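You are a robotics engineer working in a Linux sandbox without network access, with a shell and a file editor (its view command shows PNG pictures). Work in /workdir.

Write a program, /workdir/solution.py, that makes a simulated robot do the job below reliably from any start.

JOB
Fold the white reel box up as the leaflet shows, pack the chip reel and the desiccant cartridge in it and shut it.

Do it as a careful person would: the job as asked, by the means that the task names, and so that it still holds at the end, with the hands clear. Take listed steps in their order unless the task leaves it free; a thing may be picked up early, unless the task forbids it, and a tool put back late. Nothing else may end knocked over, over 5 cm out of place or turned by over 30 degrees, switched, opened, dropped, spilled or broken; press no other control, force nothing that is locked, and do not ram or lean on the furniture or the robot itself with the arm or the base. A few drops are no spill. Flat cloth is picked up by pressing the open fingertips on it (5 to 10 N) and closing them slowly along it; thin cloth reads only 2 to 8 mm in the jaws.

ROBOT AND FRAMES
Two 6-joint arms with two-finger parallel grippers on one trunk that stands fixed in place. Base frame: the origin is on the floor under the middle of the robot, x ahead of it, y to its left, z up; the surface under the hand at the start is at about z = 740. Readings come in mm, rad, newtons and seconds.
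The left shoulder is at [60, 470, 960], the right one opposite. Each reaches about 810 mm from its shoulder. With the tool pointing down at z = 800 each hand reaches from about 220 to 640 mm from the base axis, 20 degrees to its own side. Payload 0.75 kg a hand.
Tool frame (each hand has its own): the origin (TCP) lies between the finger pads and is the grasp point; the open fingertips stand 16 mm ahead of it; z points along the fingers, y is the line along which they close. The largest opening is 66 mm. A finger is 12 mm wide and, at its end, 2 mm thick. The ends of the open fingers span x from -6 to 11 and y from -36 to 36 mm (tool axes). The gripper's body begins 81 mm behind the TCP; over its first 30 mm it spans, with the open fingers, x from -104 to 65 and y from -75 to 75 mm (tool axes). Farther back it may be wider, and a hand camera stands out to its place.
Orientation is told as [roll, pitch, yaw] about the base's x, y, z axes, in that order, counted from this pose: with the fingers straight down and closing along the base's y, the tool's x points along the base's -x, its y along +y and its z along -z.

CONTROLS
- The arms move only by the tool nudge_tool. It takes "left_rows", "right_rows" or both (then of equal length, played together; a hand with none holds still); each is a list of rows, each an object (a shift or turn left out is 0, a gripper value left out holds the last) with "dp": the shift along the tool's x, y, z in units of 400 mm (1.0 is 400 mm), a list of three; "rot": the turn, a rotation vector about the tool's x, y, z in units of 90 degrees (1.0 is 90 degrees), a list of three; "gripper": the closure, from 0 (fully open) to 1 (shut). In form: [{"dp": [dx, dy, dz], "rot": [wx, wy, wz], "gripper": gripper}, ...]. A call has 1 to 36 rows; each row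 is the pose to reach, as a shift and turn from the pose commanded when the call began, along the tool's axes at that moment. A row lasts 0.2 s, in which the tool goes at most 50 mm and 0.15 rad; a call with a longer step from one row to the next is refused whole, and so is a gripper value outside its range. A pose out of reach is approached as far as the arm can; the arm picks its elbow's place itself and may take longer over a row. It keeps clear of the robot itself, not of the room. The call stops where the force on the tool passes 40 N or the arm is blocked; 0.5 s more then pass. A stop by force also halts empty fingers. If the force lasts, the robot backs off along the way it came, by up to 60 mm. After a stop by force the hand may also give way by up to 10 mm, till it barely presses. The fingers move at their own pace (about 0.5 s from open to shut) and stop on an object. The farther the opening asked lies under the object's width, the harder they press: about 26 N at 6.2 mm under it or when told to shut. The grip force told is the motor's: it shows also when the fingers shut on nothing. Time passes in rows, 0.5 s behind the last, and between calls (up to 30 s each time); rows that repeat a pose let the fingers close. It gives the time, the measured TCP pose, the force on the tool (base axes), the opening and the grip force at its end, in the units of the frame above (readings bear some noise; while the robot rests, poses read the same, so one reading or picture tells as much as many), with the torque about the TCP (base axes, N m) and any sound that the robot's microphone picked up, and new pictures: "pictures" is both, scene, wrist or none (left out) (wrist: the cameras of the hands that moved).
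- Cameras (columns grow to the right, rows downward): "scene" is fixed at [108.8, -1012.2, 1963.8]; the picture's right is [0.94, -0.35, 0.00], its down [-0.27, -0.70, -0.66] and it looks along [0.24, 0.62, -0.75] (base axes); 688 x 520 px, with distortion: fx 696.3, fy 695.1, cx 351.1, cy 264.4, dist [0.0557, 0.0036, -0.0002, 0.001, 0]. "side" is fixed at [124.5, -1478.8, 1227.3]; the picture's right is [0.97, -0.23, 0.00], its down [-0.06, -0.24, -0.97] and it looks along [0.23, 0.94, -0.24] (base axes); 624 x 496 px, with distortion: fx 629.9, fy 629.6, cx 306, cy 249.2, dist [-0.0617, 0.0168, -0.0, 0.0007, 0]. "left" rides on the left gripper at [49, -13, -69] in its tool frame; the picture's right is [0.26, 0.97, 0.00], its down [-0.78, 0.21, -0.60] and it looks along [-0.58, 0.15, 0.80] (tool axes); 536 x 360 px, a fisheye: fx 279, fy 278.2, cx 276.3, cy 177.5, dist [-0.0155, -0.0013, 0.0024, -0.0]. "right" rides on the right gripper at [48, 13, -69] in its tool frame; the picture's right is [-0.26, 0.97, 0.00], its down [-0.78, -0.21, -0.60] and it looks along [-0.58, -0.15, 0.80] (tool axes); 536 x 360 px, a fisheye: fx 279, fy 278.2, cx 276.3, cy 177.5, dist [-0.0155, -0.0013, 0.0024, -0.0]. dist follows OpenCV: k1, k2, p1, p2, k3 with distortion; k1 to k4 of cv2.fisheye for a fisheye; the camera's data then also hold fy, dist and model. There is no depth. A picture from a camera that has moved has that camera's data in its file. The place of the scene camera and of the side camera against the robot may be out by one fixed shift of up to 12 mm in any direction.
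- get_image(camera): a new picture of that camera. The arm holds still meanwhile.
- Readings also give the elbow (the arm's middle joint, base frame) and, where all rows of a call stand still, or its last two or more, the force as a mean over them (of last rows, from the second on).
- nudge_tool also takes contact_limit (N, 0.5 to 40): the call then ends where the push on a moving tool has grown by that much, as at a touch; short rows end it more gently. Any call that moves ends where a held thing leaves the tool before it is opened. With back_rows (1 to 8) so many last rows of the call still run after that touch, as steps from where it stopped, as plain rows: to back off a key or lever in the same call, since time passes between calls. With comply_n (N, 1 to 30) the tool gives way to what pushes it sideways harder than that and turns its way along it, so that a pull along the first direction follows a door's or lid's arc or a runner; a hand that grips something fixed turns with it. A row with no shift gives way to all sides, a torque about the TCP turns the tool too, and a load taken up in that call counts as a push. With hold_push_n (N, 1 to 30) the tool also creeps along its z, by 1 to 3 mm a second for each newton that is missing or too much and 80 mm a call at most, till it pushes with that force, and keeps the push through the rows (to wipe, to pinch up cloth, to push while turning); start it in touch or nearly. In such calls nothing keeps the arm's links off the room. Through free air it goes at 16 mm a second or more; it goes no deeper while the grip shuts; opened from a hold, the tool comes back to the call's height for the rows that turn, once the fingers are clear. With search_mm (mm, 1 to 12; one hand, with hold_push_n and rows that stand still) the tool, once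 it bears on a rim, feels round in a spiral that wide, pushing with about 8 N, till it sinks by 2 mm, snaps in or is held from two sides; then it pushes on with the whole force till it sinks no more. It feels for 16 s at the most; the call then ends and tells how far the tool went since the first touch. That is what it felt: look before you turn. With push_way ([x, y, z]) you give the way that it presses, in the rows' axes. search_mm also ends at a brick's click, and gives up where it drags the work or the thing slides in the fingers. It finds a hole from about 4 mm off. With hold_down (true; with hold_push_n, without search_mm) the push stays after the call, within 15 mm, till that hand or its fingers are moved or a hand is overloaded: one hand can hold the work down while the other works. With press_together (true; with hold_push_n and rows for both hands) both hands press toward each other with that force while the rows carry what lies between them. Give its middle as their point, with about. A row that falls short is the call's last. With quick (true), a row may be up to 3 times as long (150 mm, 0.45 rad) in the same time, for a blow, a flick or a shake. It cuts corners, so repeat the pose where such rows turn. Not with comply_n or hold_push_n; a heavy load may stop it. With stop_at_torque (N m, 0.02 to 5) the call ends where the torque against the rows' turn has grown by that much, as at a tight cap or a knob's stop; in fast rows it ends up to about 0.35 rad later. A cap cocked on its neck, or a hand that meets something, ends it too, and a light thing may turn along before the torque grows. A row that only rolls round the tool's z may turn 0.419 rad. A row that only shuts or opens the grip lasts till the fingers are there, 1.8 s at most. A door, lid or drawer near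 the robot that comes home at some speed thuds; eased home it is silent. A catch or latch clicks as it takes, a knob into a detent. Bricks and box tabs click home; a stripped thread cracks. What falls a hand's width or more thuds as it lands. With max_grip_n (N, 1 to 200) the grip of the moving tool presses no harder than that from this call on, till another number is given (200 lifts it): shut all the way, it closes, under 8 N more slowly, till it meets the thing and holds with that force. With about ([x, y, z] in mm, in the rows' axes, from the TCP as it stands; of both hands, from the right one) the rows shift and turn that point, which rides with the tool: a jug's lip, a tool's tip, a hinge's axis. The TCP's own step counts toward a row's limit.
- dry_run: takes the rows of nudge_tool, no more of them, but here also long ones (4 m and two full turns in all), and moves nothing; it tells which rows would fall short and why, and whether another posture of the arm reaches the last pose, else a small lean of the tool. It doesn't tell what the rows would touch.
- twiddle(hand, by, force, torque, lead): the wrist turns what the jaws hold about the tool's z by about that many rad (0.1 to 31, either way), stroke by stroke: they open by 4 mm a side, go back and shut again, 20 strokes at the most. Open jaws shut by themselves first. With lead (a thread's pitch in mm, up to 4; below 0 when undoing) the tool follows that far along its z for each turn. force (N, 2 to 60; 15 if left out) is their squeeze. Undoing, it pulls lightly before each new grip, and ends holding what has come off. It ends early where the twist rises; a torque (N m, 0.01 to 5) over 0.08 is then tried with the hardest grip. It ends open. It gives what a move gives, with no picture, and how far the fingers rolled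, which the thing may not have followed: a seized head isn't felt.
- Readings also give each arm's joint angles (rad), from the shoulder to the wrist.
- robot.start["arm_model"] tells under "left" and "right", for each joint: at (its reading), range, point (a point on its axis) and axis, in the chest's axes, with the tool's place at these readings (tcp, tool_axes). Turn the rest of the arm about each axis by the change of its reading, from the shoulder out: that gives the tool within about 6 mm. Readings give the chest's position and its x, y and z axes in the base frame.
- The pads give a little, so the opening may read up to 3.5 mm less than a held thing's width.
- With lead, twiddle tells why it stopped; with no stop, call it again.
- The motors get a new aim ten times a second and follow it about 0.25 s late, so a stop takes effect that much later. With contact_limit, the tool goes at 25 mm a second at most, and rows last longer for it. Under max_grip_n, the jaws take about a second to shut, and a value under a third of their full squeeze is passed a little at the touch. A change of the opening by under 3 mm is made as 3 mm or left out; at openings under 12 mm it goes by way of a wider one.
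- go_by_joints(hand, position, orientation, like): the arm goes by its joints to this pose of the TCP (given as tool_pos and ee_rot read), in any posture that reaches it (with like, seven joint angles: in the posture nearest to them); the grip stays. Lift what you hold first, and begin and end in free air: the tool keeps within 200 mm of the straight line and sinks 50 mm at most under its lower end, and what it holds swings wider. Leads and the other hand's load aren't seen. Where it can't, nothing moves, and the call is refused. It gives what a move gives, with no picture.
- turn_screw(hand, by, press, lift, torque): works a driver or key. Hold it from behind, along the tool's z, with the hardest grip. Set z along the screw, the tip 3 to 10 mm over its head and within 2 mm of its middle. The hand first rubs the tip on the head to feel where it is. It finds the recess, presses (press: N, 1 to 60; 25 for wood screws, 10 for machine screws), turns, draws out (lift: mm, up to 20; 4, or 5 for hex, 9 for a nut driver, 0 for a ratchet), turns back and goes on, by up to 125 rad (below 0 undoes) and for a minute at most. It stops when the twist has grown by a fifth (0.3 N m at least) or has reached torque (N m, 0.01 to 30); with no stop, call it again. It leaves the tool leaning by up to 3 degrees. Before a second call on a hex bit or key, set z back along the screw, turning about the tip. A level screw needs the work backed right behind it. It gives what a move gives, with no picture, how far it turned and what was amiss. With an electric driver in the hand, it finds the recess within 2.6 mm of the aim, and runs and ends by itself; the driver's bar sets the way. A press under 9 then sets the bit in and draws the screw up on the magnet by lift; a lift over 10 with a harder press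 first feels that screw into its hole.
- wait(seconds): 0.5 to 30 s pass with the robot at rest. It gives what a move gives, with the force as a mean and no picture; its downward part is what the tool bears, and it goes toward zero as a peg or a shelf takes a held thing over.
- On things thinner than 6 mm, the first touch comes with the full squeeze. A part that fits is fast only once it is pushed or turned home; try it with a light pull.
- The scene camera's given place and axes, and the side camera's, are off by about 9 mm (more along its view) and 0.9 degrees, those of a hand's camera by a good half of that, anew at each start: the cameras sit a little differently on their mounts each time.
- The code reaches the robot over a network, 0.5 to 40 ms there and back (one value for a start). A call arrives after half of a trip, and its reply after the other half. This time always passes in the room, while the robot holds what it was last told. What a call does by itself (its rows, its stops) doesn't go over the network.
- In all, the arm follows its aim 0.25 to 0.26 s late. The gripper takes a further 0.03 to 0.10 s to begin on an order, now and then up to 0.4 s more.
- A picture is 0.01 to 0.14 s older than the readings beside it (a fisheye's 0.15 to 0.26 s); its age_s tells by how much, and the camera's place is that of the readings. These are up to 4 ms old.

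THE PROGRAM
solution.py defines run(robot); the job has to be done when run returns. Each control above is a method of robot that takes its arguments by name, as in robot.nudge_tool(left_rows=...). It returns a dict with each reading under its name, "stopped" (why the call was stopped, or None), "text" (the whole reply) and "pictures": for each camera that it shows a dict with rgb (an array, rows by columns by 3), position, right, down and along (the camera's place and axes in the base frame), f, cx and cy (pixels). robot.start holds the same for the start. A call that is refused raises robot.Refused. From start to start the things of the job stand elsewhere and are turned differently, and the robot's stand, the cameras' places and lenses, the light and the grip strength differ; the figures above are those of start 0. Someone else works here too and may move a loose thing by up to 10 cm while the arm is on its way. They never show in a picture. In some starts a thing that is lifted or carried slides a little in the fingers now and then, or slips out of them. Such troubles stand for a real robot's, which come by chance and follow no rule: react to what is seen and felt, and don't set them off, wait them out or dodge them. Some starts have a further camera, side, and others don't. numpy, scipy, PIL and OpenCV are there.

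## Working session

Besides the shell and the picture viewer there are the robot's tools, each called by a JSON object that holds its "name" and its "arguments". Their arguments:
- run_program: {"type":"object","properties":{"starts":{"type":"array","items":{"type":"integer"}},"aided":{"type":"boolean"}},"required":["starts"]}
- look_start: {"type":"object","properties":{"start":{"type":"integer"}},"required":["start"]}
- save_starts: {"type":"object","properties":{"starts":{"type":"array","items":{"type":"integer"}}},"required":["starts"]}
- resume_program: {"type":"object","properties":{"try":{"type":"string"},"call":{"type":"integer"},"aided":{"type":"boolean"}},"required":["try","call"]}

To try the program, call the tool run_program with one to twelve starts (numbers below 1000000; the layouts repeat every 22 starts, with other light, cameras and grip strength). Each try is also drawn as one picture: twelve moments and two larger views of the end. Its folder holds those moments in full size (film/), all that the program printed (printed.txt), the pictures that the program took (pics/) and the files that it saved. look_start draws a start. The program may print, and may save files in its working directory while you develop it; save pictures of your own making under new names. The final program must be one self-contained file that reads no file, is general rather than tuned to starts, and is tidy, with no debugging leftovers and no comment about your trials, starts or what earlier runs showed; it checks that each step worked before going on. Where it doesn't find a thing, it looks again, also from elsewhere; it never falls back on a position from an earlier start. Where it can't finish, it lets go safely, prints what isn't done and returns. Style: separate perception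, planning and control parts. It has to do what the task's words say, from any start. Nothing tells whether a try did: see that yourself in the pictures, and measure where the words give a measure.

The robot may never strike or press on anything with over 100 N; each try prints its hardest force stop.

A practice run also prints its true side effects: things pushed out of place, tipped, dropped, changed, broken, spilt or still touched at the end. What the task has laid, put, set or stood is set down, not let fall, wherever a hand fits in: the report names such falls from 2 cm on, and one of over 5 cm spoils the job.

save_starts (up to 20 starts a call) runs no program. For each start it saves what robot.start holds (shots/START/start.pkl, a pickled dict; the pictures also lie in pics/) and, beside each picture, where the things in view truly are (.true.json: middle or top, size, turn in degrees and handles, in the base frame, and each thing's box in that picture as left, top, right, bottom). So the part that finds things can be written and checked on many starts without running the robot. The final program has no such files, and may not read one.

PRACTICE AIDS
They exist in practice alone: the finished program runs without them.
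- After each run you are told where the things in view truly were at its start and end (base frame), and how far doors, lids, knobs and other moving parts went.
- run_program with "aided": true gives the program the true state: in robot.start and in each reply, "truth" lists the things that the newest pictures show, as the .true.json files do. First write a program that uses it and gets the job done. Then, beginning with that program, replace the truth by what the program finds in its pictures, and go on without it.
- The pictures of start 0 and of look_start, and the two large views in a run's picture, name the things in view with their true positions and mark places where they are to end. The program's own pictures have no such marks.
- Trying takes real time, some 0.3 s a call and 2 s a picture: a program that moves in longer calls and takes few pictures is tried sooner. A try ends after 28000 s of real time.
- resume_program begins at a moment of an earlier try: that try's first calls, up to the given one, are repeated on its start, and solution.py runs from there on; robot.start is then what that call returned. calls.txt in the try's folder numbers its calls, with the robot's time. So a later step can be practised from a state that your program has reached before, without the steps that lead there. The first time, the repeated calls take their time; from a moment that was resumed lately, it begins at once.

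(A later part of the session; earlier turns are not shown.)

```bash
cd /workdir && ls && ls dev src && wc -l src/*.py && cat dev/x1.py
```

```text
__pycache__
dev
pics
runs
shots
solution.py
src
start0
v
dev:
an10.py
an11.py
an12.py
an13.py
an3.py
an4.py
an5.py
an6.py
an7.py
an8.py
an9.py
base.py
d1.py
e1.py
e10.py
e11.py
e12.py
e13.py
e14.py
e15.py
e16.py
e2.py
e3.py
e4.py
e5.py
e6.py
e7.py
e8.py
e9.py
ears.py
f1.py
fake.py
feas.py
geo1.py
hook.py
lay.py
lib.py
mk
mk.sh
mkr.sh
model.py
mot.py
p0.py
pre.py
sheet.py
shim.py
sides.py
steps.py
t.py
t1.py
tv.py
vis0.py
w1.py
w2.py
w3.py
w4.py
w5.py
w6.py
w7.py
x1.py

src:
a_geom.py
b_vision.py
e_plan.py
e_plan2.py
e_plan3.py
f_control.py
g_job.py
  279 src/a_geom.py
  391 src/b_vision.py
  214 src/e_plan.py
  184 src/e_plan2.py
  149 src/e_plan3.py
  191 src/f_control.py
  143 src/g_job.py
 1551 total
def trial(robot,job):
    upgrade(job); truth_sync(job); W=['front','top','inner','side+','side-']
    def end(hand):
        WATCH.clear(); h=other(hand); job.rig.shot('scene'); print('before',say(*W),job.rig.actual(h).point)
        job.lift_off(h,height=12); job.rig.shot('scene'); job.rig.shot(h); print('12',say(*W))
        job.lift_off(h,height=25); job.rig.shot('scene'); job.rig.shot(h); job.rig.shot(hand); print('37',say(*W))
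        if robot.T['']['centre'][2]>743: raise Failure('stuck')
        job.withdraw()
    job.end=end
    do(job,'tilt','front',watch=W); del job.end; mark('tilted',job); do(job,'work_front',curl_path,watch=W+['front ear+','front ear-']); mark('curled',job)
```

{"name": "resume_program", "arguments": {"try": "048_start17", "call": 137, "aided": true}}

```text
start 17: the program ran to its end; ended at 383 s after 18 calls; force stops 0; side effects: ship box front is still touched; picture: runs/049_start17/film.png
truly, at the start (base frame, mm): white reel box middle [413.0, 61.0, 741.0], turned -21.0 degrees; chip reel middle [626.0, -257.0, 835.0], turned 32.0 degrees; white reel box inside top [414.0, 63.0, 743.0], turned -21.0 degrees; desiccant cartridge middle [373.0, 518.0, 748.0], turned 145.0 degrees; white reel box left back ear middle [339.0, 236.0, 741.0], turned to 0.0 degrees (shut 90.0, open 0.0); white reel box back wall middle [462.0, 189.0, 741.0], turned to -0.0 degrees (shut 90.0, open 0.0); white reel box left side middle [290.0, 108.0, 741.0], turned to 0.0 degrees (shut 90.0, open 0.0); white reel box left lid wing middle [396.0, 360.0, 741.0], turned to 0.0 degrees (shut 90.0, open 0.0); white reel box lid middle [509.0, 312.0, 741.0], turned to 0.0 degrees (shut 90.0, open 0.0); white reel box right back ear middle [585.0, 142.0, 741.0], turned to 0.0 degrees (shut 90.0, open 0.0); white reel box right side middle [537.0, 14.0, 741.0], turned to 0.0 degrees (shut 90.0, open 0.0); white reel box left front ear middle [241.0, -20.0, 741.0], turned to -0.0 degrees (shut 90.0, open 0.0); white reel box right lid wing middle [625.0, 272.0, 741.0], turned to 0.0 degrees (shut 90.0, open 0.0); white reel box front wall middle [364.0, -67.0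, 741.0], turned to -0.0 degrees (shut 90.0, open 0.0); white reel box lid flap middle [555.0, 432.0, 741.0], turned to 0.0 degrees (shut 90.0, open 0.0); white reel box wall top middle [354.0, -94.0, 741.0], turned to -0.0 degrees (shut 90.0, open 0.0)
truly, at the end (base frame, mm): white reel box middle [418.0, 57.0, 767.0], turned -23.0 degrees; chip reel middle [626.0, -257.0, 835.0], turned 32.0 degrees; white reel box inside top [419.0, 58.0, 768.0], turned -23.0 degrees; desiccant cartridge middle [373.0, 518.0, 748.0], turned 145.0 degrees; white reel box front wall middle [363.0, -69.0, 778.0], turned to 8.4 degrees (shut 90.0, open 0.0); white reel box wall top middle [352.0, -94.0, 783.0], turned to 0.2 degrees (shut 90.0, open 0.0); white reel box inner wall middle [340.0, -120.0, 789.0], turned to 0.0 degrees (shut 90.0, open 0.0); white reel box left front ear middle [301.0, -13.0, 789.0], turned to 84.2 degrees (shut 90.0, open 0.0); white reel box left side middle [319.0, 100.0, 780.0], turned to 90.6 degrees (shut 90.0, open 0.0); white reel box left back ear middle [389.0, 192.0, 777.0], turned to 82.6 degrees (shut 90.0, open 0.0); white reel box right front ear middle [446.0, -74.0, 812.0], turned to 85.2 degrees (shut 90.0, open 0.0); white reel box back wall middle [473.0, 182.0, 761.0], turned to 1.1 degrees (shut 90.0, open 0.0); white reel box right side middle [517.0, 16.0, 805.0], turned to 81.5 degrees (shut 90.0, open 0.0); white reel box right back ear middle [535.0, 129.0, 800.0], turned to 85.0 degrees (shut 90.0, open 0.0); white reel box left lid wing middle [415.0, 355.0, 745.0], turned to 1.3 degrees (shut 90.0, open 0.0); white reel box lid middle [525.0, 304.0, 759.0], turned to 1.1 degrees (shut 90.0, open 0.0)
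truly, parts that move: white reel box left back ear turns from 90 (shut) to 0 (open) degrees: 0 at the start, -24.4 to 141.5 on the way, 82.6 at the end; white reel box back wall turns from 90 (shut) to 0 (open) degrees: -0 at the start, -3.6 to 1.1 on the way, 1.1 at the end; white reel box left side turns from 90 (shut) to 0 (open) degrees: 0 at the start, 0 to 91.1 on the way, 90.6 at the end; white reel box left lid wing turns from 90 (shut) to 0 (open) degrees: 0 at the start, 0 to 1.4 on the way, 1.3 at the end; white reel box lid turns from 90 (shut) to 0 (open) degrees: 0 at the start, -2.2 to 1.1 on the way, 1.1 at the end; white reel box right back ear turns from 90 (shut) to 0 (open) degrees: 0 at the start, -39.4 to 143.9 on the way, 85 at the end; white reel box right side turns from 90 (shut) to 0 (open) degrees: 0 at the start, 0 to 90.3 on the way, 81.5 at the end; white reel box left front ear turns from 90 (shut) to 0 (open) degrees: -0 at the start, -24.4 to 143 on the way, 84.2 at the end
before [419 57 y-24 TILT1 z744 front=1.2 top=0.2 inner=0.0 side+=81.5 side-=90.6] [364.6 -71.6 742.5]
12 [417 56 y-24 TILT3 z749 front=7.2 top=0.2 inner=0.0 side+=81.5 side-=90.6]
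37 [418 57 y-23 TILT7 z767 front=8.4 top=0.2 inner=0.0 side+=81.5 side-=90.6]
tilt [418 57 y-23 TILT7 z767 front=8.4 top=0.2 inner=0.0 side+=81.5 side-=90.6] n155
   0.71 left nside- a60 f-1 s-15 | (1,-2,7)-0/0/0/82/91 | (-1,-4,3)41/0/0/82/90 t41 | (4,-2,10)1/0/0/82/91 t1
end:1687 < tilt:1515 < do:1673 < trial:1690 <run_path>.Failure: stuck
```

```bash
cd /workdir && ls runs/049_start17/pics | tail -12 && cat src/a_geom.py
```

```text
186_scene.json
186_scene.png
187_right.json
187_right.png
189_scene.json
189_scene.png
190_right.json
190_right.png
191_left.json
191_left.png
192_scene.json
192_scene.png
"""Fold the reel box, pack the chip reel and the desiccant cartridge, and shut it.

Lengths are in mm and forces in N; angles are in rad, except hinge angles and hand attitudes (degrees).
The box frame has its origin on the table under the middle of the base, u across the box and v toward the lid.
"""
import copy
import re
from contextlib import suppress
from dataclasses import dataclass, field, replace
from functools import partial
from itertools import product

import cv2
import numpy as np
from scipy.spatial.transform import Rotation

# ======================================================================================================
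# Geometry
# ======================================================================================================

TABLE = 740.
EX, EY, EZ = np.eye(3)
HAND_DOWN = np.diag([-1., 1., -1.])


class Failure(Exception):
    """A step could not be done."""


class Unreachable(Failure):
    """A pose is out of reach or too near to something."""


def vec(*values):
    return np.array(values, float)


def unit(v):
    v = np.asarray(v, float)
    return v / (np.linalg.norm(v, axis=-1, keepdims=True) + 1e-12)


def rot(v):
    return cv2.Rodrigues(np.asarray(v, float))[0]


def rotvec(R):
    return Rotation.from_matrix(R).as_rotvec()


def turn(axis, degrees):
    return rot(np.asarray(axis, float) * np.radians(degrees))


def polar(radius, degrees):
    return radius * np.cos(np.radians(degrees)), radius * np.sin(np.radians(degrees))


def wrap(angle):
    return (angle + np.pi) % (2 * np.pi) - np.pi


def twist(axis, point):
    """Angular and linear velocity of a unit turn about an axis through a point."""
    return np.r_[axis, np.cross(point, axis)]


def slide(axis):
    return np.r_[0., 0., 0., axis]


def hand_axes(along, closing):
    """Tool axes with the fingers pointing along one direction and closing as nearly as may be along another."""
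    z = unit(along)
    y = unit(closing - z * (z @ closing))
    return np.stack([np.cross(y, z), y, z], 1)


def inside(outline, points):
    a = np.asarray(outline, float)
    b = np.roll(a, -1, 0)
    x, y = points[..., 0, None], points[..., 1, None]
    crossing = a[:, 0] + (y - a[:, 1]) * (b[:, 0] - a[:, 0]) / (b[:, 1] - a[:, 1] + 1e-9)
    return (((a[:, 1] > y) != (b[:, 1] > y)) & (x < crossing)).sum(-1) % 2 == 1


# ======================================================================================================
# Models: the arms
# ======================================================================================================

HANDS = ('left', 'right')
SHOULDER = {'left': vec(60, 470, 960), 'right': vec(60, -470, 960)}
UPPER_ARM, FOREARM, WRIST, ELBOW_OFFSET = 305.94, 300., 199.75, 0.1974
LOWEST, HIGHEST = vec(-3, -1.5, .42, -3.04, .2, -3.04), vec(3, 1.21, 2.9, 3.04, 2.18, 3.04)
OPEN = 66.
TIP_X, TIP_Z, TIP_HALF_WIDTH = 3.5, 16., 5.2


def other(hand):
    return HANDS[hand == 'left']


def fingertip(finger=0, gap=OPEN, corner=0):
    """The end of a finger (-1 or 1 along the tool's y; 0 for shut jaws) in tool axes."""
    return vec(TIP_X + corner * TIP_HALF_WIDTH, finger * gap / 2, TIP_Z)


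def _about(i, j, angle):
    R = np.zeros(np.shape(angle) + (3, 3))
    R[..., i, i] = R[..., j, j] = np.cos(angle)
    R[..., j, i], R[..., i, j], R[..., 3 - i - j, 3 - i - j] = np.sin(angle), -np.sin(angle), 1
    return R


about_y, about_z = partial(_about, 2, 0), partial(_about, 0, 1)


class Posture:
    """Forward kinematics of one or many sets of joints: waist, shoulder, elbow, forearm roll, wrist pitch and roll."""

    def __init__(self, hand, q):
        q = np.moveaxis(q, -1, 0)
        self.waist = about_z(q[0])
        self.forearm = self.waist @ about_y(q[1] + q[2])
        self.rolled = self.forearm @ about_z(q[3])
        self.R = self.rolled @ about_y(q[4]) @ about_z(q[5])
        self.shoulder = SHOULDER[hand]
        self.elbow = self.shoulder + UPPER_ARM * (self.waist @ about_y(q[1] + ELBOW_OFFSET))[..., 2]
        self.wrist = self.elbow + FOREARM * self.forearm[..., 2]
        self.p = self.wrist + WRIST * self.R[..., 2]

    def joint_lines(self):
        """The axis of each joint, and a point on it."""
        return (np.array([EZ, self.waist[:, 1], self.waist[:, 1], self.forearm[:, 2], self.rolled[:, 1], self.R[:, 2]]),
                np.array([self.shoulder, self.shoulder, self.elbow, self.wrist, self.wrist, self.wrist]))

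    def jacobian(self, point):
        """Velocity of a point of the hand for each joint."""
        axes, origins = self.joint_lines()
        return np.cross(axes, point - origins)


def joint_margin(q):
    return np.minimum(q - LOWEST, HIGHEST - q).min(-1)


def inverse(hand, p, R):
    """Joint angles for poses of the TCP, and their margin to the limits (negative: out of reach)."""
    x, y, z = np.moveaxis(p - WRIST * R[..., 2] - SHOULDER[hand], -1, 0)
    cosine = (x * x + y * y + z * z - UPPER_ARM ** 2 - FOREARM ** 2) / (2 * UPPER_ARM * FOREARM)
    waist, bend = np.arctan2(y, x), np.arccos(np.clip(cosine, -1, 1))
    upper = np.arctan2(np.hypot(x, y), z) - np.arctan2(FOREARM * np.sin(bend), UPPER_ARM + FOREARM * np.cos(bend))
    M = np.swapaxes(about_z(waist) @ about_y(upper + bend), -1, -2) @ R
    q = np.stack([waist, upper - ELBOW_OFFSET, bend + ELBOW_OFFSET, np.arctan2(M[..., 1, 2], M[..., 0, 2]),
                  np.arccos(np.clip(M[..., 2, 2], -1, 1)), np.arctan2(M[..., 2, 1], -M[..., 2, 0])], -1)
    return q, joint_margin(q) - 3 * np.maximum(cosine - 1, 0)


class Kinematics:
    """An arm with its errors: six joint offsets, a shift of its foot and two tilts of it."""
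    USUAL = vec(0, 0, 0, 0, 0, 0, 0, 0, 4.5, 0, 0)
    SPREAD = vec(.015, .02, .02, .035, .025, .035, 3, 3, 3, .005, .005)

    def __init__(self, hand, errors):
        self.hand, self.offsets = hand, errors[:6]
        self.tilt = rot([errors[9], errors[10], 0])
        self.shift = SHOULDER[hand] - self.tilt @ SHOULDER[hand] + errors[6:9]

    def pose(self, q):
        posture = Posture(self.hand, q + self.offsets)
        return posture.p @ self.tilt.T + self.shift, self.tilt @ posture.R

    def joints(self, p, R):
        q, margin = inverse(self.hand, (p - self.shift) @ self.tilt, self.tilt.T @ R)
        return q - self.offsets, np.where(margin < -.2, margin, joint_margin(q - self.offsets))

    def twists(self, q):
        """How each error moves the hand."""
        posture = Posture(self.hand, q + self.offsets)
        return np.array([twist(a, o) for a, o in zip(*posture.joint_lines())]
                        + [slide(a) for a in np.eye(3)] + [twist(a, posture.shoulder) for a in (EX, EY)])


# ======================================================================================================
# Models: the box
# ======================================================================================================

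CARD = 3.
SIDE_U, EAR_V, WALL_V, WALL, LID_V, FLAP_V, WING_U = 106.5, 108.2, 111.6, 51.6, 162.5, 375.6, 102.


def _mirror(outline):
    return [(-u, v) for u, v in outline][::-1]


def _symmetric(half):
    return half + _mirror(half)


_SIDE = [(SIDE_U, -EAR_V), (158.1, -EAR_V), (158.1, EAR_V), (SIDE_U, EAR_V)]
_BACK_EAR = [(109.5, EAR_V), (156.3, EAR_V), (156.3, 147.5), (146.3, 166.5), (109.5, 166.5)]
_FRONT_EAR = [(109.5, -169.5), (146.3, -169.5), (156.3, -150.5), (156.3, -EAR_V), (109.5, -EAR_V)]
_WING = [(WING_U, 167), (113, 171.5), (124, 181.5), (136, 197), (145.5, 215), (145.5, 352), (WING_U, 369)]
_INNER = [(43, -221), (45, -224), (73, -224), (75, -221), (102, -221), (104, -169.2)]

# name: parent, a point on the crease, direction away from the crease, outline; all on the flat blank
PANELS = {
    'base': (None, None, None, _symmetric([(SIDE_U, -WALL_V), (SIDE_U, WALL_V)])),
    'side+': ('base', (SIDE_U, 0), (1, 0), _SIDE),
    'side-': ('base', (-SIDE_U, 0), (-1, 0), _mirror(_SIDE)),
    'back ear+': ('side+', (0, EAR_V), (0, 1), _BACK_EAR),
    'back ear-': ('side-', (0, EAR_V), (0, 1), _mirror(_BACK_EAR)),
    'front ear+': ('side+', (0, -EAR_V), (0, -1), _FRONT_EAR),
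    'front ear-': ('side-', (0, -EAR_V), (0, -1), _mirror(_FRONT_EAR)),
    'front': ('base', (0, -WALL_V), (0, -1), _symmetric([(108, -162.7), (108, -WALL_V)])),
    'top': ('front', (0, -162.7), (0, -1), _symmetric([(104.3, -169.2), (104.3, -162.7)])),
    'inner': ('top', (0, -169.2), (0, -1), _symmetric(_INNER)),
    'back': ('base', (0, WALL_V), (0, 1), _symmetric([(108, WALL_V), (108, LID_V)])),
    'lid': ('back', (0, LID_V), (0, 1), _symmetric([(WING_U, LID_V), (WING_U, FLAP_V)])),
    'wing+': ('lid', (WING_U, 0), (1, 0), _WING),
    'wing-': ('lid', (-WING_U, 0), (-1, 0), _mirror(_WING)),
    'flap': ('lid', (0, FLAP_V), (0, 1), _symmetric([(99, FLAP_V), (86, 418.5)])),
}
NAMES = list(PANELS)
HINGES = NAMES[1:]


def _lineage(name):
    return [name] + _lineage(PANELS[name][0]) if name else []


CARRIES = np.array([[hinge in _lineage(name) for hinge in HINGES] for name in NAMES])


def sided(name, sign):
    return name + ('+' if sign > 0 else '-')


class Box:
    """The box at one place, with its hinges at given angles."""

    def __init__(self, x, y, yaw, angles=None):
        self.origin, self.yaw, self.R = vec(x, y, TABLE), yaw, about_z(yaw)
        self.angles = {name: 0. for name in HINGES} | (angles or {})
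        self.frames, self.hinges = {'base': (self.R, self.origin)}, {}
        for name in HINGES:
            parent, point, out, _ = PANELS[name]
            R, t = self.frames[parent]
            axis, centre = vec(out[1], -out[0], 0), vec(*point, CARD / 2)
            folded = R @ turn(axis, self.angles[name])
            self.frames[name] = (folded, t + (R - folded) @ centre)
            self.hinges[name] = (R @ axis, t + R @ centre)

    def folded(self, angles):
        return Box(*self.origin[:2], self.yaw, self.angles | angles)

    def placed(self, x, y, yaw):
        return Box(x, y, yaw, self.angles)

    @property
    def site(self):
        return vec(*self.origin[:2], self.yaw)

    def at(self, u, v, z=0., panel='base'):
        R, t = self.frames[panel]
        return t + R @ vec(u, v, z)

    def way(self, u, v, z=0.):
        return self.R @ vec(u, v, z)

    def local(self, points):
        return (points - self.origin) @ self.R

    def place(self, points, panels):
        """Where points of the flat blank are now."""
        R, t = (np.array([self.frames[name][i] for name in NAMES])[panels] for i in (0, 1))
        return np.einsum('nij,nj->ni', R, points) + t
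```

```bash
cd /workdir && cat src/e_plan.py src/e_plan2.py
```

```text
# ======================================================================================================
# Planning: paths of a hand and the room around it
# ======================================================================================================

@dataclass(frozen=True)
class Aim:
    """Where a point of the hand (tip, in tool axes) is to be, how the hand stands, and how hard it pushes."""
    point: np.ndarray
    R: np.ndarray
    tip: np.ndarray = field(default_factory=fingertip)
    gap: float = OPEN
    force: np.ndarray = field(default_factory=lambda: np.zeros(3))
    pace: float = 30.
    hold: int = 0

    @property
    def tcp(self):
        return self.point - self.R @ self.tip

    def but(self, **changes):
        return replace(self, **{'hold': 0, **changes})

    def shifted(self, shift, **changes):
        return self.but(point=self.point + shift, **changes)

    def by(self, tip):
        """The same pose, told by another point of the hand."""
        return self.but(point=self.tcp + self.R @ tip, tip=tip)

    def free(self):
        return self.but(force=np.zeros(3), pace=30.)


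def rows_between(start, aims, turn_pace=.11):
    """One aim for each row on the way through the given aims."""
    rows = []
    for end in aims:
        spin = rotvec(start.R.T @ end.R)
        count = int(np.ceil(max(1, np.linalg.norm(end.point - start.point) / end.pace, np.linalg.norm(spin) / turn_pace,
                                np.linalg.norm(end.force - start.force) / 4) - 1e-6))
        for share in np.arange(1, count + 1) / count:
            mix = {key: getattr(start, key) * (1 - share) + getattr(end, key) * share for key in ('point', 'tip', 'force')}
            rows.append(Aim(R=start.R @ rot(spin * share), gap=end.gap, **mix))
        rows += rows[-1:] * end.hold
        start = end
    return rows


def attitude(heading, lean, roll=0.):
    """Fingers leaning from straight down toward a heading; at no roll the jaws close level, the camera underneath."""
    return turn(EZ, heading) @ turn(EY, -lean) @ HAND_DOWN @ turn(EZ, roll)


@dataclass
class Block:
    centre: np.ndarray
    R: np.ndarray
    half: np.ndarray

    def distance(self, points):
        beyond = abs((points - self.centre) @ self.R) - self.half
        return np.linalg.norm(np.maximum(beyond, 0), axis=-1) + np.minimum(beyond.max(-1), 0)


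def panel_blocks(box):
    blocks = []
    for name in NAMES:
        low, high = np.min(PANELS[name][3], 0), np.max(PANELS[name][3], 0)
        blocks.append(Block(box.at(*(low + high) / 2, CARD / 2, name), box.frames[name][0], vec(*(high - low) / 2, CARD / 2)))
    return blocks


def raised_blocks(box, but=()):
    """The panels that stand up from the table, leaving out some and all that they carry."""
    return [block for name, block in zip(NAMES, panel_blocks(box))
            if block.centre[2] > TABLE + 6 and not set(_lineage(name)) & set(but)]


def tipped_blocks(box, pinned, degrees):
    """The panels that rise when the box is tipped about the crease of a pinned one."""
    axis, centre = box.hinges[pinned]
    R = turn(axis, -degrees)
    return [Block(centre + R @ (block.centre - centre), R @ block.R, block.half)
            for block, stays in zip(panel_blocks(box), CARRIES[:, HINGES.index(pinned)]) if not stays]


def outline_points(box):
    """Points all round the edges of the panels, and the panel of each."""
    flat = [(*(vec(*a) + (vec(*b) - a) * share), CARD / 2, k) for k, name in enumerate(NAMES)
            for a, b in zip(PANELS[name][3], np.roll(PANELS[name][3], -1, 0)) for share in (0, .5)]
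    flat = np.array(flat)
    return box.place(flat[:, :3], flat[:, 3].astype(int)), flat[:, 3].astype(int)


def tipped_points(box, pinned, degrees):
    """Points of the card all along its way when the box is tipped."""
    (axis, centre), (points, panels) = box.hinges[pinned], outline_points(box)
    points = points[~CARRIES[panels, HINGES.index(pinned)]] - centre
    return np.vstack([centre + points @ turn(axis, -angle).T for angle in np.linspace(6, degrees, 6)])


PLATFORM = Block(vec(-135, 0, 808), np.eye(3), vec(300, 900, 27))
KEEP_OUT = Block(PLATFORM.centre, PLATFORM.R, PLATFORM.half + 16)
MAST = Block(vec(-60, 0, 1200), np.eye(3), vec(60, 60, 400))

# Balls that cover a hand, in tool axes: x, y, z, radius. Those of the fingers count y from the pad.
FINGER_BALLS = np.array([(3.5, 2, 11, 5), (3, 5, 1, 8), (2, 9, -12, 12), (0, 13, -30, 17), (-3, 17, -52, 24), (-3, 18, -74, 26)], float)
BODY_BALLS = np.array([(0, -56, -98, 22), (0, 56, -98, 22), (0, -22, -102, 28), (0, 22, -102, 28), (49, 0, -76, 25),
                       (-80, 0, -112, 32), (-48, 0, -126, 28), (0, 0, -135, 40), (0, 0, -170, 36), (0, 0, -200, 36)], float)
FINGERS = 2 * len(FINGER_BALLS)


def arm_balls(kinematics, q, gap):
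    """Centres and radii of balls that cover an arm, fingers first, for each set of joints."""
    posture = Posture(kinematics.hand, q + kinematics.offsets)
    balls = np.vstack([FINGER_BALLS, FINGER_BALLS * vec(1, -1, 1, 1), BODY_BALLS])
    spread = np.outer(np.sign(balls[:, 1]) * (np.arange(len(balls)) < FINGERS), EY)
    hand = (balls[:, :3] + spread * np.asarray(gap)[..., None, None] / 2) @ np.swapaxes(posture.R, -1, -2)
    links = np.concatenate([np.linspace(posture.wrist, posture.elbow, 8, axis=-2)[..., 1:, :],
                            np.linspace(posture.elbow, posture.shoulder, 6, axis=-2)[..., 1:-1, :]], -2)
    centres = np.concatenate([hand + posture.p[..., None, :], links], -2) @ kinematics.tilt.T + kinematics.shift
    return centres, np.r_[balls[:, 3], np.full(links.shape[-2], 38.)]


def stacked(aims):
    return np.array([aim.tcp for aim in aims]), np.array([aim.R for aim in aims]), np.array([aim.gap for aim in aims])


class Room:
    """What one arm has to keep clear of: blocks, the work, and balls that cover the other arm."""

    def __init__(self, kinematics, blocks, work=(), other_arm=None):
        self.hand, self.kinematics, self.other_arm = kinematics.hand, kinematics, other_arm
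        self.blocks, self.work = [KEEP_OUT, MAST, *blocks], list(work)

    def swept(self, aims):
        """Balls that cover the arm at all of these aims."""
        p, R, gap = stacked(aims)
        centres, radii = arm_balls(self.kinematics, self.kinematics.joints(p, R)[0], gap)
        return centres.reshape(-1, 3), np.tile(radii, len(aims))

    def clearance(self, q, gap, touching=False):
        """The least distance to anything; touching fingers may meet the table and come close to the work."""
        centres, radii = arm_balls(self.kinematics, q, gap)
        fingers = touching * (np.arange(len(radii)) < FINGERS)
        near = np.min([centres[..., 2] - TABLE - CARD + 99 * fingers] + [block.distance(centres) + 10 * fingers for block in self.work]
                      + [block.distance(centres) for block in self.blocks], 0)
        if self.other_arm:
            others, other_radii = self.other_arm
            squares = (centres ** 2).sum(-1)[..., None] + (others ** 2).sum(-1) - 2 * centres @ others.T
            near = np.minimum(near, (np.sqrt(abs(squares)) - other_radii).min(-1))
        return (near - radii).min(-1)

    def ease_of(self, p, R, gap):
        """How comfortably the arm follows paths (along the last axis): over 0 where it can, 1 with room to spare."""
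        q, margin = self.kinematics.joints(p, R)
        ease = np.minimum((margin - .04) / .25, (q[..., 4] - .4) / .35).min(-1)
        ease = np.where(abs(np.diff(q, axis=-2)).max((-1, -2), initial=0) > 1.5, -1, ease)
        fair = ease > -.3
        clearance = self.clearance(q[fair], np.broadcast_to(gap, margin.shape)[fair], touching=True)
        ease[fair] = np.minimum(ease[fair], (clearance.min(-1) - 4) / 28)
        return np.minimum(ease, 1)

    def ease(self, aims):
        return self.ease_of(*(part[None] for part in stacked(aims)))[0]

    def _passes(self, postures, gap, spare):
        """Whether the way keeps its distance; near its ends it need keep no more than they do."""
        steps = np.linalg.norm(np.diff(Posture(self.hand, postures).p, axis=0), axis=1)
        gone, clearance = np.r_[0, np.cumsum(steps)], self.clearance(postures, gap)
        by_ends = np.minimum(clearance[0] + .25 * gone, clearance[-1] + .25 * (gone[-1] - gone)) - 3
        return (clearance >= np.minimum(spare, by_ends)).all()

    def _steps(self, corners):
        postures = [corners[0]]
        for a, b in zip(corners, corners[1:]):
            fine = Posture(self.hand, np.linspace(a, b, 7))
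            length = max(np.linalg.norm(np.diff(fine.p, axis=0), axis=1).max() / 38,
                         np.linalg.norm(rotvec(np.swapaxes(fine.R[1:], 1, 2) @ fine.R[:-1]), axis=1).max() / .125)
            postures += list(np.linspace(a, b, int(np.ceil(6 * length)) + 1)[1:])
        return np.array(postures)

    def _raised(self, q, height):
        """A posture with the hand higher, drawn in as far as the arm needs."""
        p, R = self.kinematics.pose(q)
        inward = unit((SHOULDER[self.hand] - p) * vec(1, 1, 0))
        for share in (0, .3, .6, 1):
            raised, margin = self.kinematics.joints(p + height * (EZ + share * inward), R)
            if margin > 0 and abs(raised - q).max() < 1.5:
                return raised
        return q

    def _corners(self, start, goal):
        yield [start, goal]
        for height in (40, 80, 130, 190, 260):
            yield [start, self._raised((start + goal) / 2, height), goal]
            yield [start, self._raised(start, height), self._raised(goal, height), goal]
        rng = np.random.default_rng(0)
        for _ in range(150):
            a, b = self._raised(start, rng.uniform(30, 220)), self._raised(goal, rng.uniform(30, 220))
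            middle = (a + b) / 2 + rng.normal(size=6) * vec(.35, .35, .3, .3, .3, .7)
            if joint_margin(middle) > 0:
                yield [start, a, middle, b, goal]

    def way(self, start, goal, gap, spare=25.):
        """Joint angles, row by row, on a clear way between two postures."""
        for room in (spare, spare / 2):
            for corners in self._corners(start, goal):
                postures = self._steps(corners)
                if self._passes(postures, gap, room):
                    return list(postures[1:])
        raise Unreachable(f'no clear way for the {self.hand} hand')


# ======================================================================================================
# Planning: the paths of the folds. A path is a list of stages, each a list of aims; it starts in free air.
# ======================================================================================================

NO_FORCE = np.zeros(3)


@dataclass
class Crease:
    """A place on the crease of a panel whose parent lies on the table."""
    hinge: np.ndarray
    out: np.ndarray
    length: float

    @classmethod
    def of(cls, box, name, along):
        _, point, out, outline = PANELS[name]
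        point = vec(*point) + along * vec(*out)[::-1] ** 2
        return cls(box.at(*point, CARD / 2), box.way(*out), ((outline - point) @ out).max())

    def at(self, radius, degrees, behind=0.):
        """A point in the plane of the panel when it is folded so far, or some way behind that plane."""
        return self.hinge + self.radial(degrees) * radius - self.normal(degrees) * behind

    def radial(self, degrees):
        c, s = polar(1, degrees)
        return self.out * c + EZ * s

    def normal(self, degrees):
        return self.radial(degrees + 90)

    def angle(self, point, behind=0.):
        """How far the panel is folded when a point lies some way behind it."""
        x, z = (point - self.hinge) @ self.out, (point - self.hinge)[2]
        return np.degrees(np.arctan2(z, x) % (2 * np.pi) + np.arcsin(min(behind / np.hypot(x, z), 1)))

    def hand(self, finger, lean, swing):
        """A pad facing the panel's edge, leaning under it and swung along it; also the finger's lower corner."""
        R = turn(np.cross(EZ, self.out), lean) @ turn(self.out, swing) @ hand_axes(-EZ, finger * self.out)
        corner = -1 if R[2, 0] > 0 else 1
        toe = np.degrees(np.arcsin(corner * R[:, 0] @ self.out)) + 5
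        return turn(EZ, toe * np.sign(np.cross(self.out, corner * R[:, 0])[2])) @ R, fingertip(finger, corner=corner)


def crease_moment(degrees, rest=0.):
    """About what it takes to hold a long crease at an angle, in N mm."""
    return np.interp(degrees, (18, 60, 125, 165), (140, 200, 310, 520)) * np.clip((degrees - rest) / (18 + rest / 2), 0, 1)


def roll_path(box, name, along, finger, swing, lean=12., top=34., push=6.5):
    """Lift the blank by the edge of a side, so that it bends at the crease of the opposite, pinned one."""
    crease = Crease.of(box, name, along)
    axis = Crease(crease.hinge - 2 * SIDE_U * crease.out, crease.out, 2 * SIDE_U + crease.length)
    edge = Aim(crease.at(crease.length, 0) - CARD / 2 * EZ, *crease.hand(finger, lean, swing), force=-push * crease.out, pace=4)
    beside = edge.shifted(5 * crease.out, force=NO_FORCE)

    def lifted(degrees, pace):
        force = axis.normal(degrees) * min(1, .4 + degrees / 30) - axis.radial(degrees) * (push + min(degrees / 10, 2))
        return edge.but(point=axis.at(axis.length - degrees / 14, degrees, CARD / 2), force=force, pace=pace)

    hover = beside.shifted(30 * EZ, pace=30)
    return [[hover], [beside.shifted(6 * EZ, pace=30), beside.but(force=-3 * EZ)], [edge],
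            [lifted(1, 1.5), lifted(3, 3), *(lifted(a, 8) for a in np.linspace(8, top, 5))],
            [*(lifted(a, 14).but(force=-3 * crease.out) for a in np.linspace(top, 2, 5)[1:]), beside.shifted(8 * (crease.out + EZ), pace=8), hover]]


def tilt_path(box, name, along, finger, swing, pinned, top, share):
    """Take an upright wall and tip the box about the crease of a pinned panel; the hand turns by a share of that."""
    crease, (axis, centre) = Crease.of(box, name, along), box.hinges[pinned]
    R = turn(crease.out, swing) @ hand_axes(-EZ, finger * crease.out)
    grip = Aim(crease.at(crease.length - 15, 90) - 3.2 * crease.out * (name == 'front'), R, vec(TIP_X, 0, 2), 40, pace=20)
    knee = crease.hinge if share == 1 else box.at(0, (WALL_V + LID_V) / 2, CARD / 2)

    def tipped(degrees):
        held = turn(axis, -degrees * share)
        return grip.but(point=centre + turn(axis, -degrees) @ (knee - centre) + held @ (grip.point - knee),
                        R=held @ R, gap=0, pace=16)

    up = [tipped(a) for a in np.linspace(0, top, 5)]
    return [[grip.shifted(50 * EZ, gap=OPEN)], [grip, up[0].but(hold=3)], up[1:],
            [*up[-2::-1], grip.but(hold=2), grip.shifted(50 * EZ, gap=OPEN)]]


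def fold_path(box, name, along, finger, swing, final, lean=12.):
    """Put a pad under the raised edge of a panel, and push the panel up and over."""
    crease, rest = Crease.of(box, name, along), max(box.angles[name], 7.)
    R, tip = crease.hand(finger, lean, swing)
    slope, radius = 90 - lean - 4.5, crease.length - 11

    def pushed(degrees):
        moment = crease_moment(degrees, rest)
        if degrees >= slope:
            return Aim(crease.at(radius, degrees, 2), R, tip, force=crease.normal(degrees) * moment / radius, pace=7)
        edge, down = crease.at(crease.length, degrees, CARD / 2), -crease.radial(slope)
        point = edge + down * min(np.interp(degrees, (10, 45), (9, 12)), (edge[2] - TABLE - 1) / -down[2])
        preload = 4 * np.cos(np.radians(degrees)) * crease.radial(degrees)
        return Aim(point, R, tip, force=crease.normal(degrees) * moment / crease.length - preload, pace=6)

    first = pushed(rest).but(pace=4)
    beside = first.shifted(10 * crease.out, force=NO_FORCE)
    hover = beside.shifted(EZ * (crease.at(crease.length, rest)[2] + 25 - beside.point[2]), pace=30)
    marks = [rest, *(a for a in (95, 135) if rest + 10 < a < final - 10), final]
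    strokes = [[pushed(a) for a in np.linspace(low, high, 2 + int((high - low) / 14))[1:]] for low, high in zip(marks, marks[1:])]
    back = [pushed(a).but(force=NO_FORCE, pace=14) for a in np.linspace(final, np.clip(final - 80, 65, 75), 5)[1:]]
    return [[hover], [beside.shifted(6 * EZ, pace=30), beside, first], *strokes, [*back, back[-1].shifted(50 * EZ, pace=25)]]


def ear_path(box, name, heading, lean, finger, final=140.):
    """Take an ear loosely between the fingers and twist it in. Twisting ahead of it, and sliding toward its crease,
    holds the side out, so that the ear's lower edge stays off the card."""
    side, (_, v), (_, out), outline = PANELS[name]
    along, u = box.R @ attitude(heading, lean)[:, 2], np.sign(outline[0][0]) * (SIDE_U + 46)

    def forked(degrees, lead, wall=86., gap=5 + lean / 4.5, pace=9):
        radius = np.interp(degrees, (45, 100, 135), (38, 29, 36))
        normal = box.folded({side: wall, name: degrees + lead}).frames[name][0][:, 2]
        point = box.folded({side: wall, name: degrees}).at(u, v + out * radius, CARD / 2, name)
        return Aim(point, hand_axes(along, finger * normal), vec(TIP_X, 0, 2), gap, pace=pace)

    rest = min(box.angles[name], 80)
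    astride = forked(rest, 0, box.angles[side], 30, 20)
    arc = [forked(a, np.interp(a, (35, 80), (22, 6))) for a in np.linspace(rest + 3, final, 10)]
    back = [forked(a, 0, 89, pace=14) for a in np.linspace(final, 80, 4)[1:]]
    return [[astride.shifted(40 * EZ)], [astride, forked(rest, 0).but(hold=2), *arc[:6]], arc[6:],
            [*back, back[-1].but(gap=30, hold=1), back[-1].shifted(40 * EZ, gap=30, pace=20)]]


def front_shape(box, wall, bend):
    """The front with its wall at an angle and its two upper creases bent by so much on average."""
    inner = np.interp(bend, (0, 15, 55, 90), (0, 12, 42, 88))
    return box.folded({'front': wall, 'top': 2 * bend - inner, 'inner': inner})


def curl_path(box, finger, swing, lean=12.):
    """Put a pad under the raised edge of the front, and raise it till the wall stands and its top bends."""
    out, edge = box.way(0, -1), box.at(0, -221, 0, 'inner')
    R, tip = Crease.of(box, 'front', 0).hand(finger, lean, swing)
    first = Aim(edge - min(edge[2] - TABLE - 3, 10) * EZ, R, tip, pace=5)
    beside = first.shifted(10 * out)

    def raised(wall, bend, under, force):
        return Aim(front_shape(box, wall, bend).at(0, -221, 1, 'inner') - under * EZ, R, tip, force=-force * out, pace=6)

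    def curled(wall, bend, force):
        shape = front_shape(box, wall, bend)
        return Aim(shape.at(0, -207, 0, 'inner'), R, tip, force=force * shape.frames['inner'][0][:, 2], pace=7)

    curl = [first.but(force=-3 * out), raised(20, 4, 10, 3), raised(33, 7, 11, 3), raised(46, 8, 12, 2.5),
            curled(66, 9, 2), curled(88, 10, 2.4), curled(91, 25, 4), curled(91, 45, 5)]
    back = [aim.but(force=NO_FORCE, pace=15) for aim in curl[-2:2:-1]]
    return [[beside.shifted(35 * EZ, pace=30)], [beside.but(pace=15), *curl], [*back, back[-1].shifted(60 * EZ, pace=25)]]


def tuck_path(box, finger, swing, lean=25.):
    """Push the inner wall over the ears with one finger close to its crease, then pinch the double wall while that
    finger strokes the inner wall down."""
    inward, across = box.way(0, 1), box.way(1, 0)

    def pushed(wall, top, inner, radius, force, degrees=lean, pinch=True):
        shape = box.folded({'front': wall, 'top': top, 'inner': inner})
        point, normal = shape.at(0, -169.2 - radius, -1, 'inner'), shape.frames['inner'][0][:, 2]
        gap = (box.local(point)[1] + WALL_V + 4) / np.cos(np.radians(degrees)) - force * (normal @ -inward) / 4 if pinch else 40
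        R = turn(across, degrees) @ turn(inward, swing) @ hand_axes(-EZ, finger * inward)
        return Aim(point, R, fingertip(finger, gap), gap, force * (normal[2] * EZ if pinch else normal), 6)

    rest = [box.angles[name] for name in ('front', 'top', 'inner')]
    beside = pushed(rest[0] - 12, *rest[1:], 18, 0, pinch=False).but(pace=20)
    over = [pushed(*shape, pinch=False) for shape in ((*rest, 16, 1), (70, 25, 19, 15, 3), (86, 30, 20, 14, 5), (88, 50, 24, 14, 9))]
    pinch = [pushed(*shape) for shape in ((88, 70, 28, 13, 14), (88, 82, 34, 13, 16), (88, 90, 42, 15, 16), (88, 92, 54, 19, 15),
                                          (88, 92, 66, 24, 13, 14), (88, 92, 78, 30, 12, 5), (89, 91, 90, 36, 14, 0))]
    home = pinch[-1].by(fingertip()).shifted(-2 * EZ, force=-12 * EZ, hold=2)
    return [[beside.shifted(40 * EZ, pace=30)], [beside, *over], pinch[:1], pinch[1:2], pinch[2:3], pinch[3:5], pinch[5:], [home], [home.but(gap=0, hold=3)],
            [home.free().but(gap=30, hold=2), home.free().shifted(60 * EZ, gap=30, pace=20)]]


def press_path(point, R, force, gap=OPEN):
    """Hover over a point, and press on it with both fingertips, or with the lower one if they are not level."""
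    if abs(R[2, 1]) < .05:
        touch = Aim(point, R, fingertip(corner=-1 if R[2, 0] > 0 else 1), gap)
    else:
        touch = Aim(point, R, fingertip(-np.sign(R[2, 1]), OPEN + 3))
    return [[touch.shifted(35 * EZ)], [touch.shifted(6 * EZ), touch.but(force=-force * EZ, pace=4)]]
```

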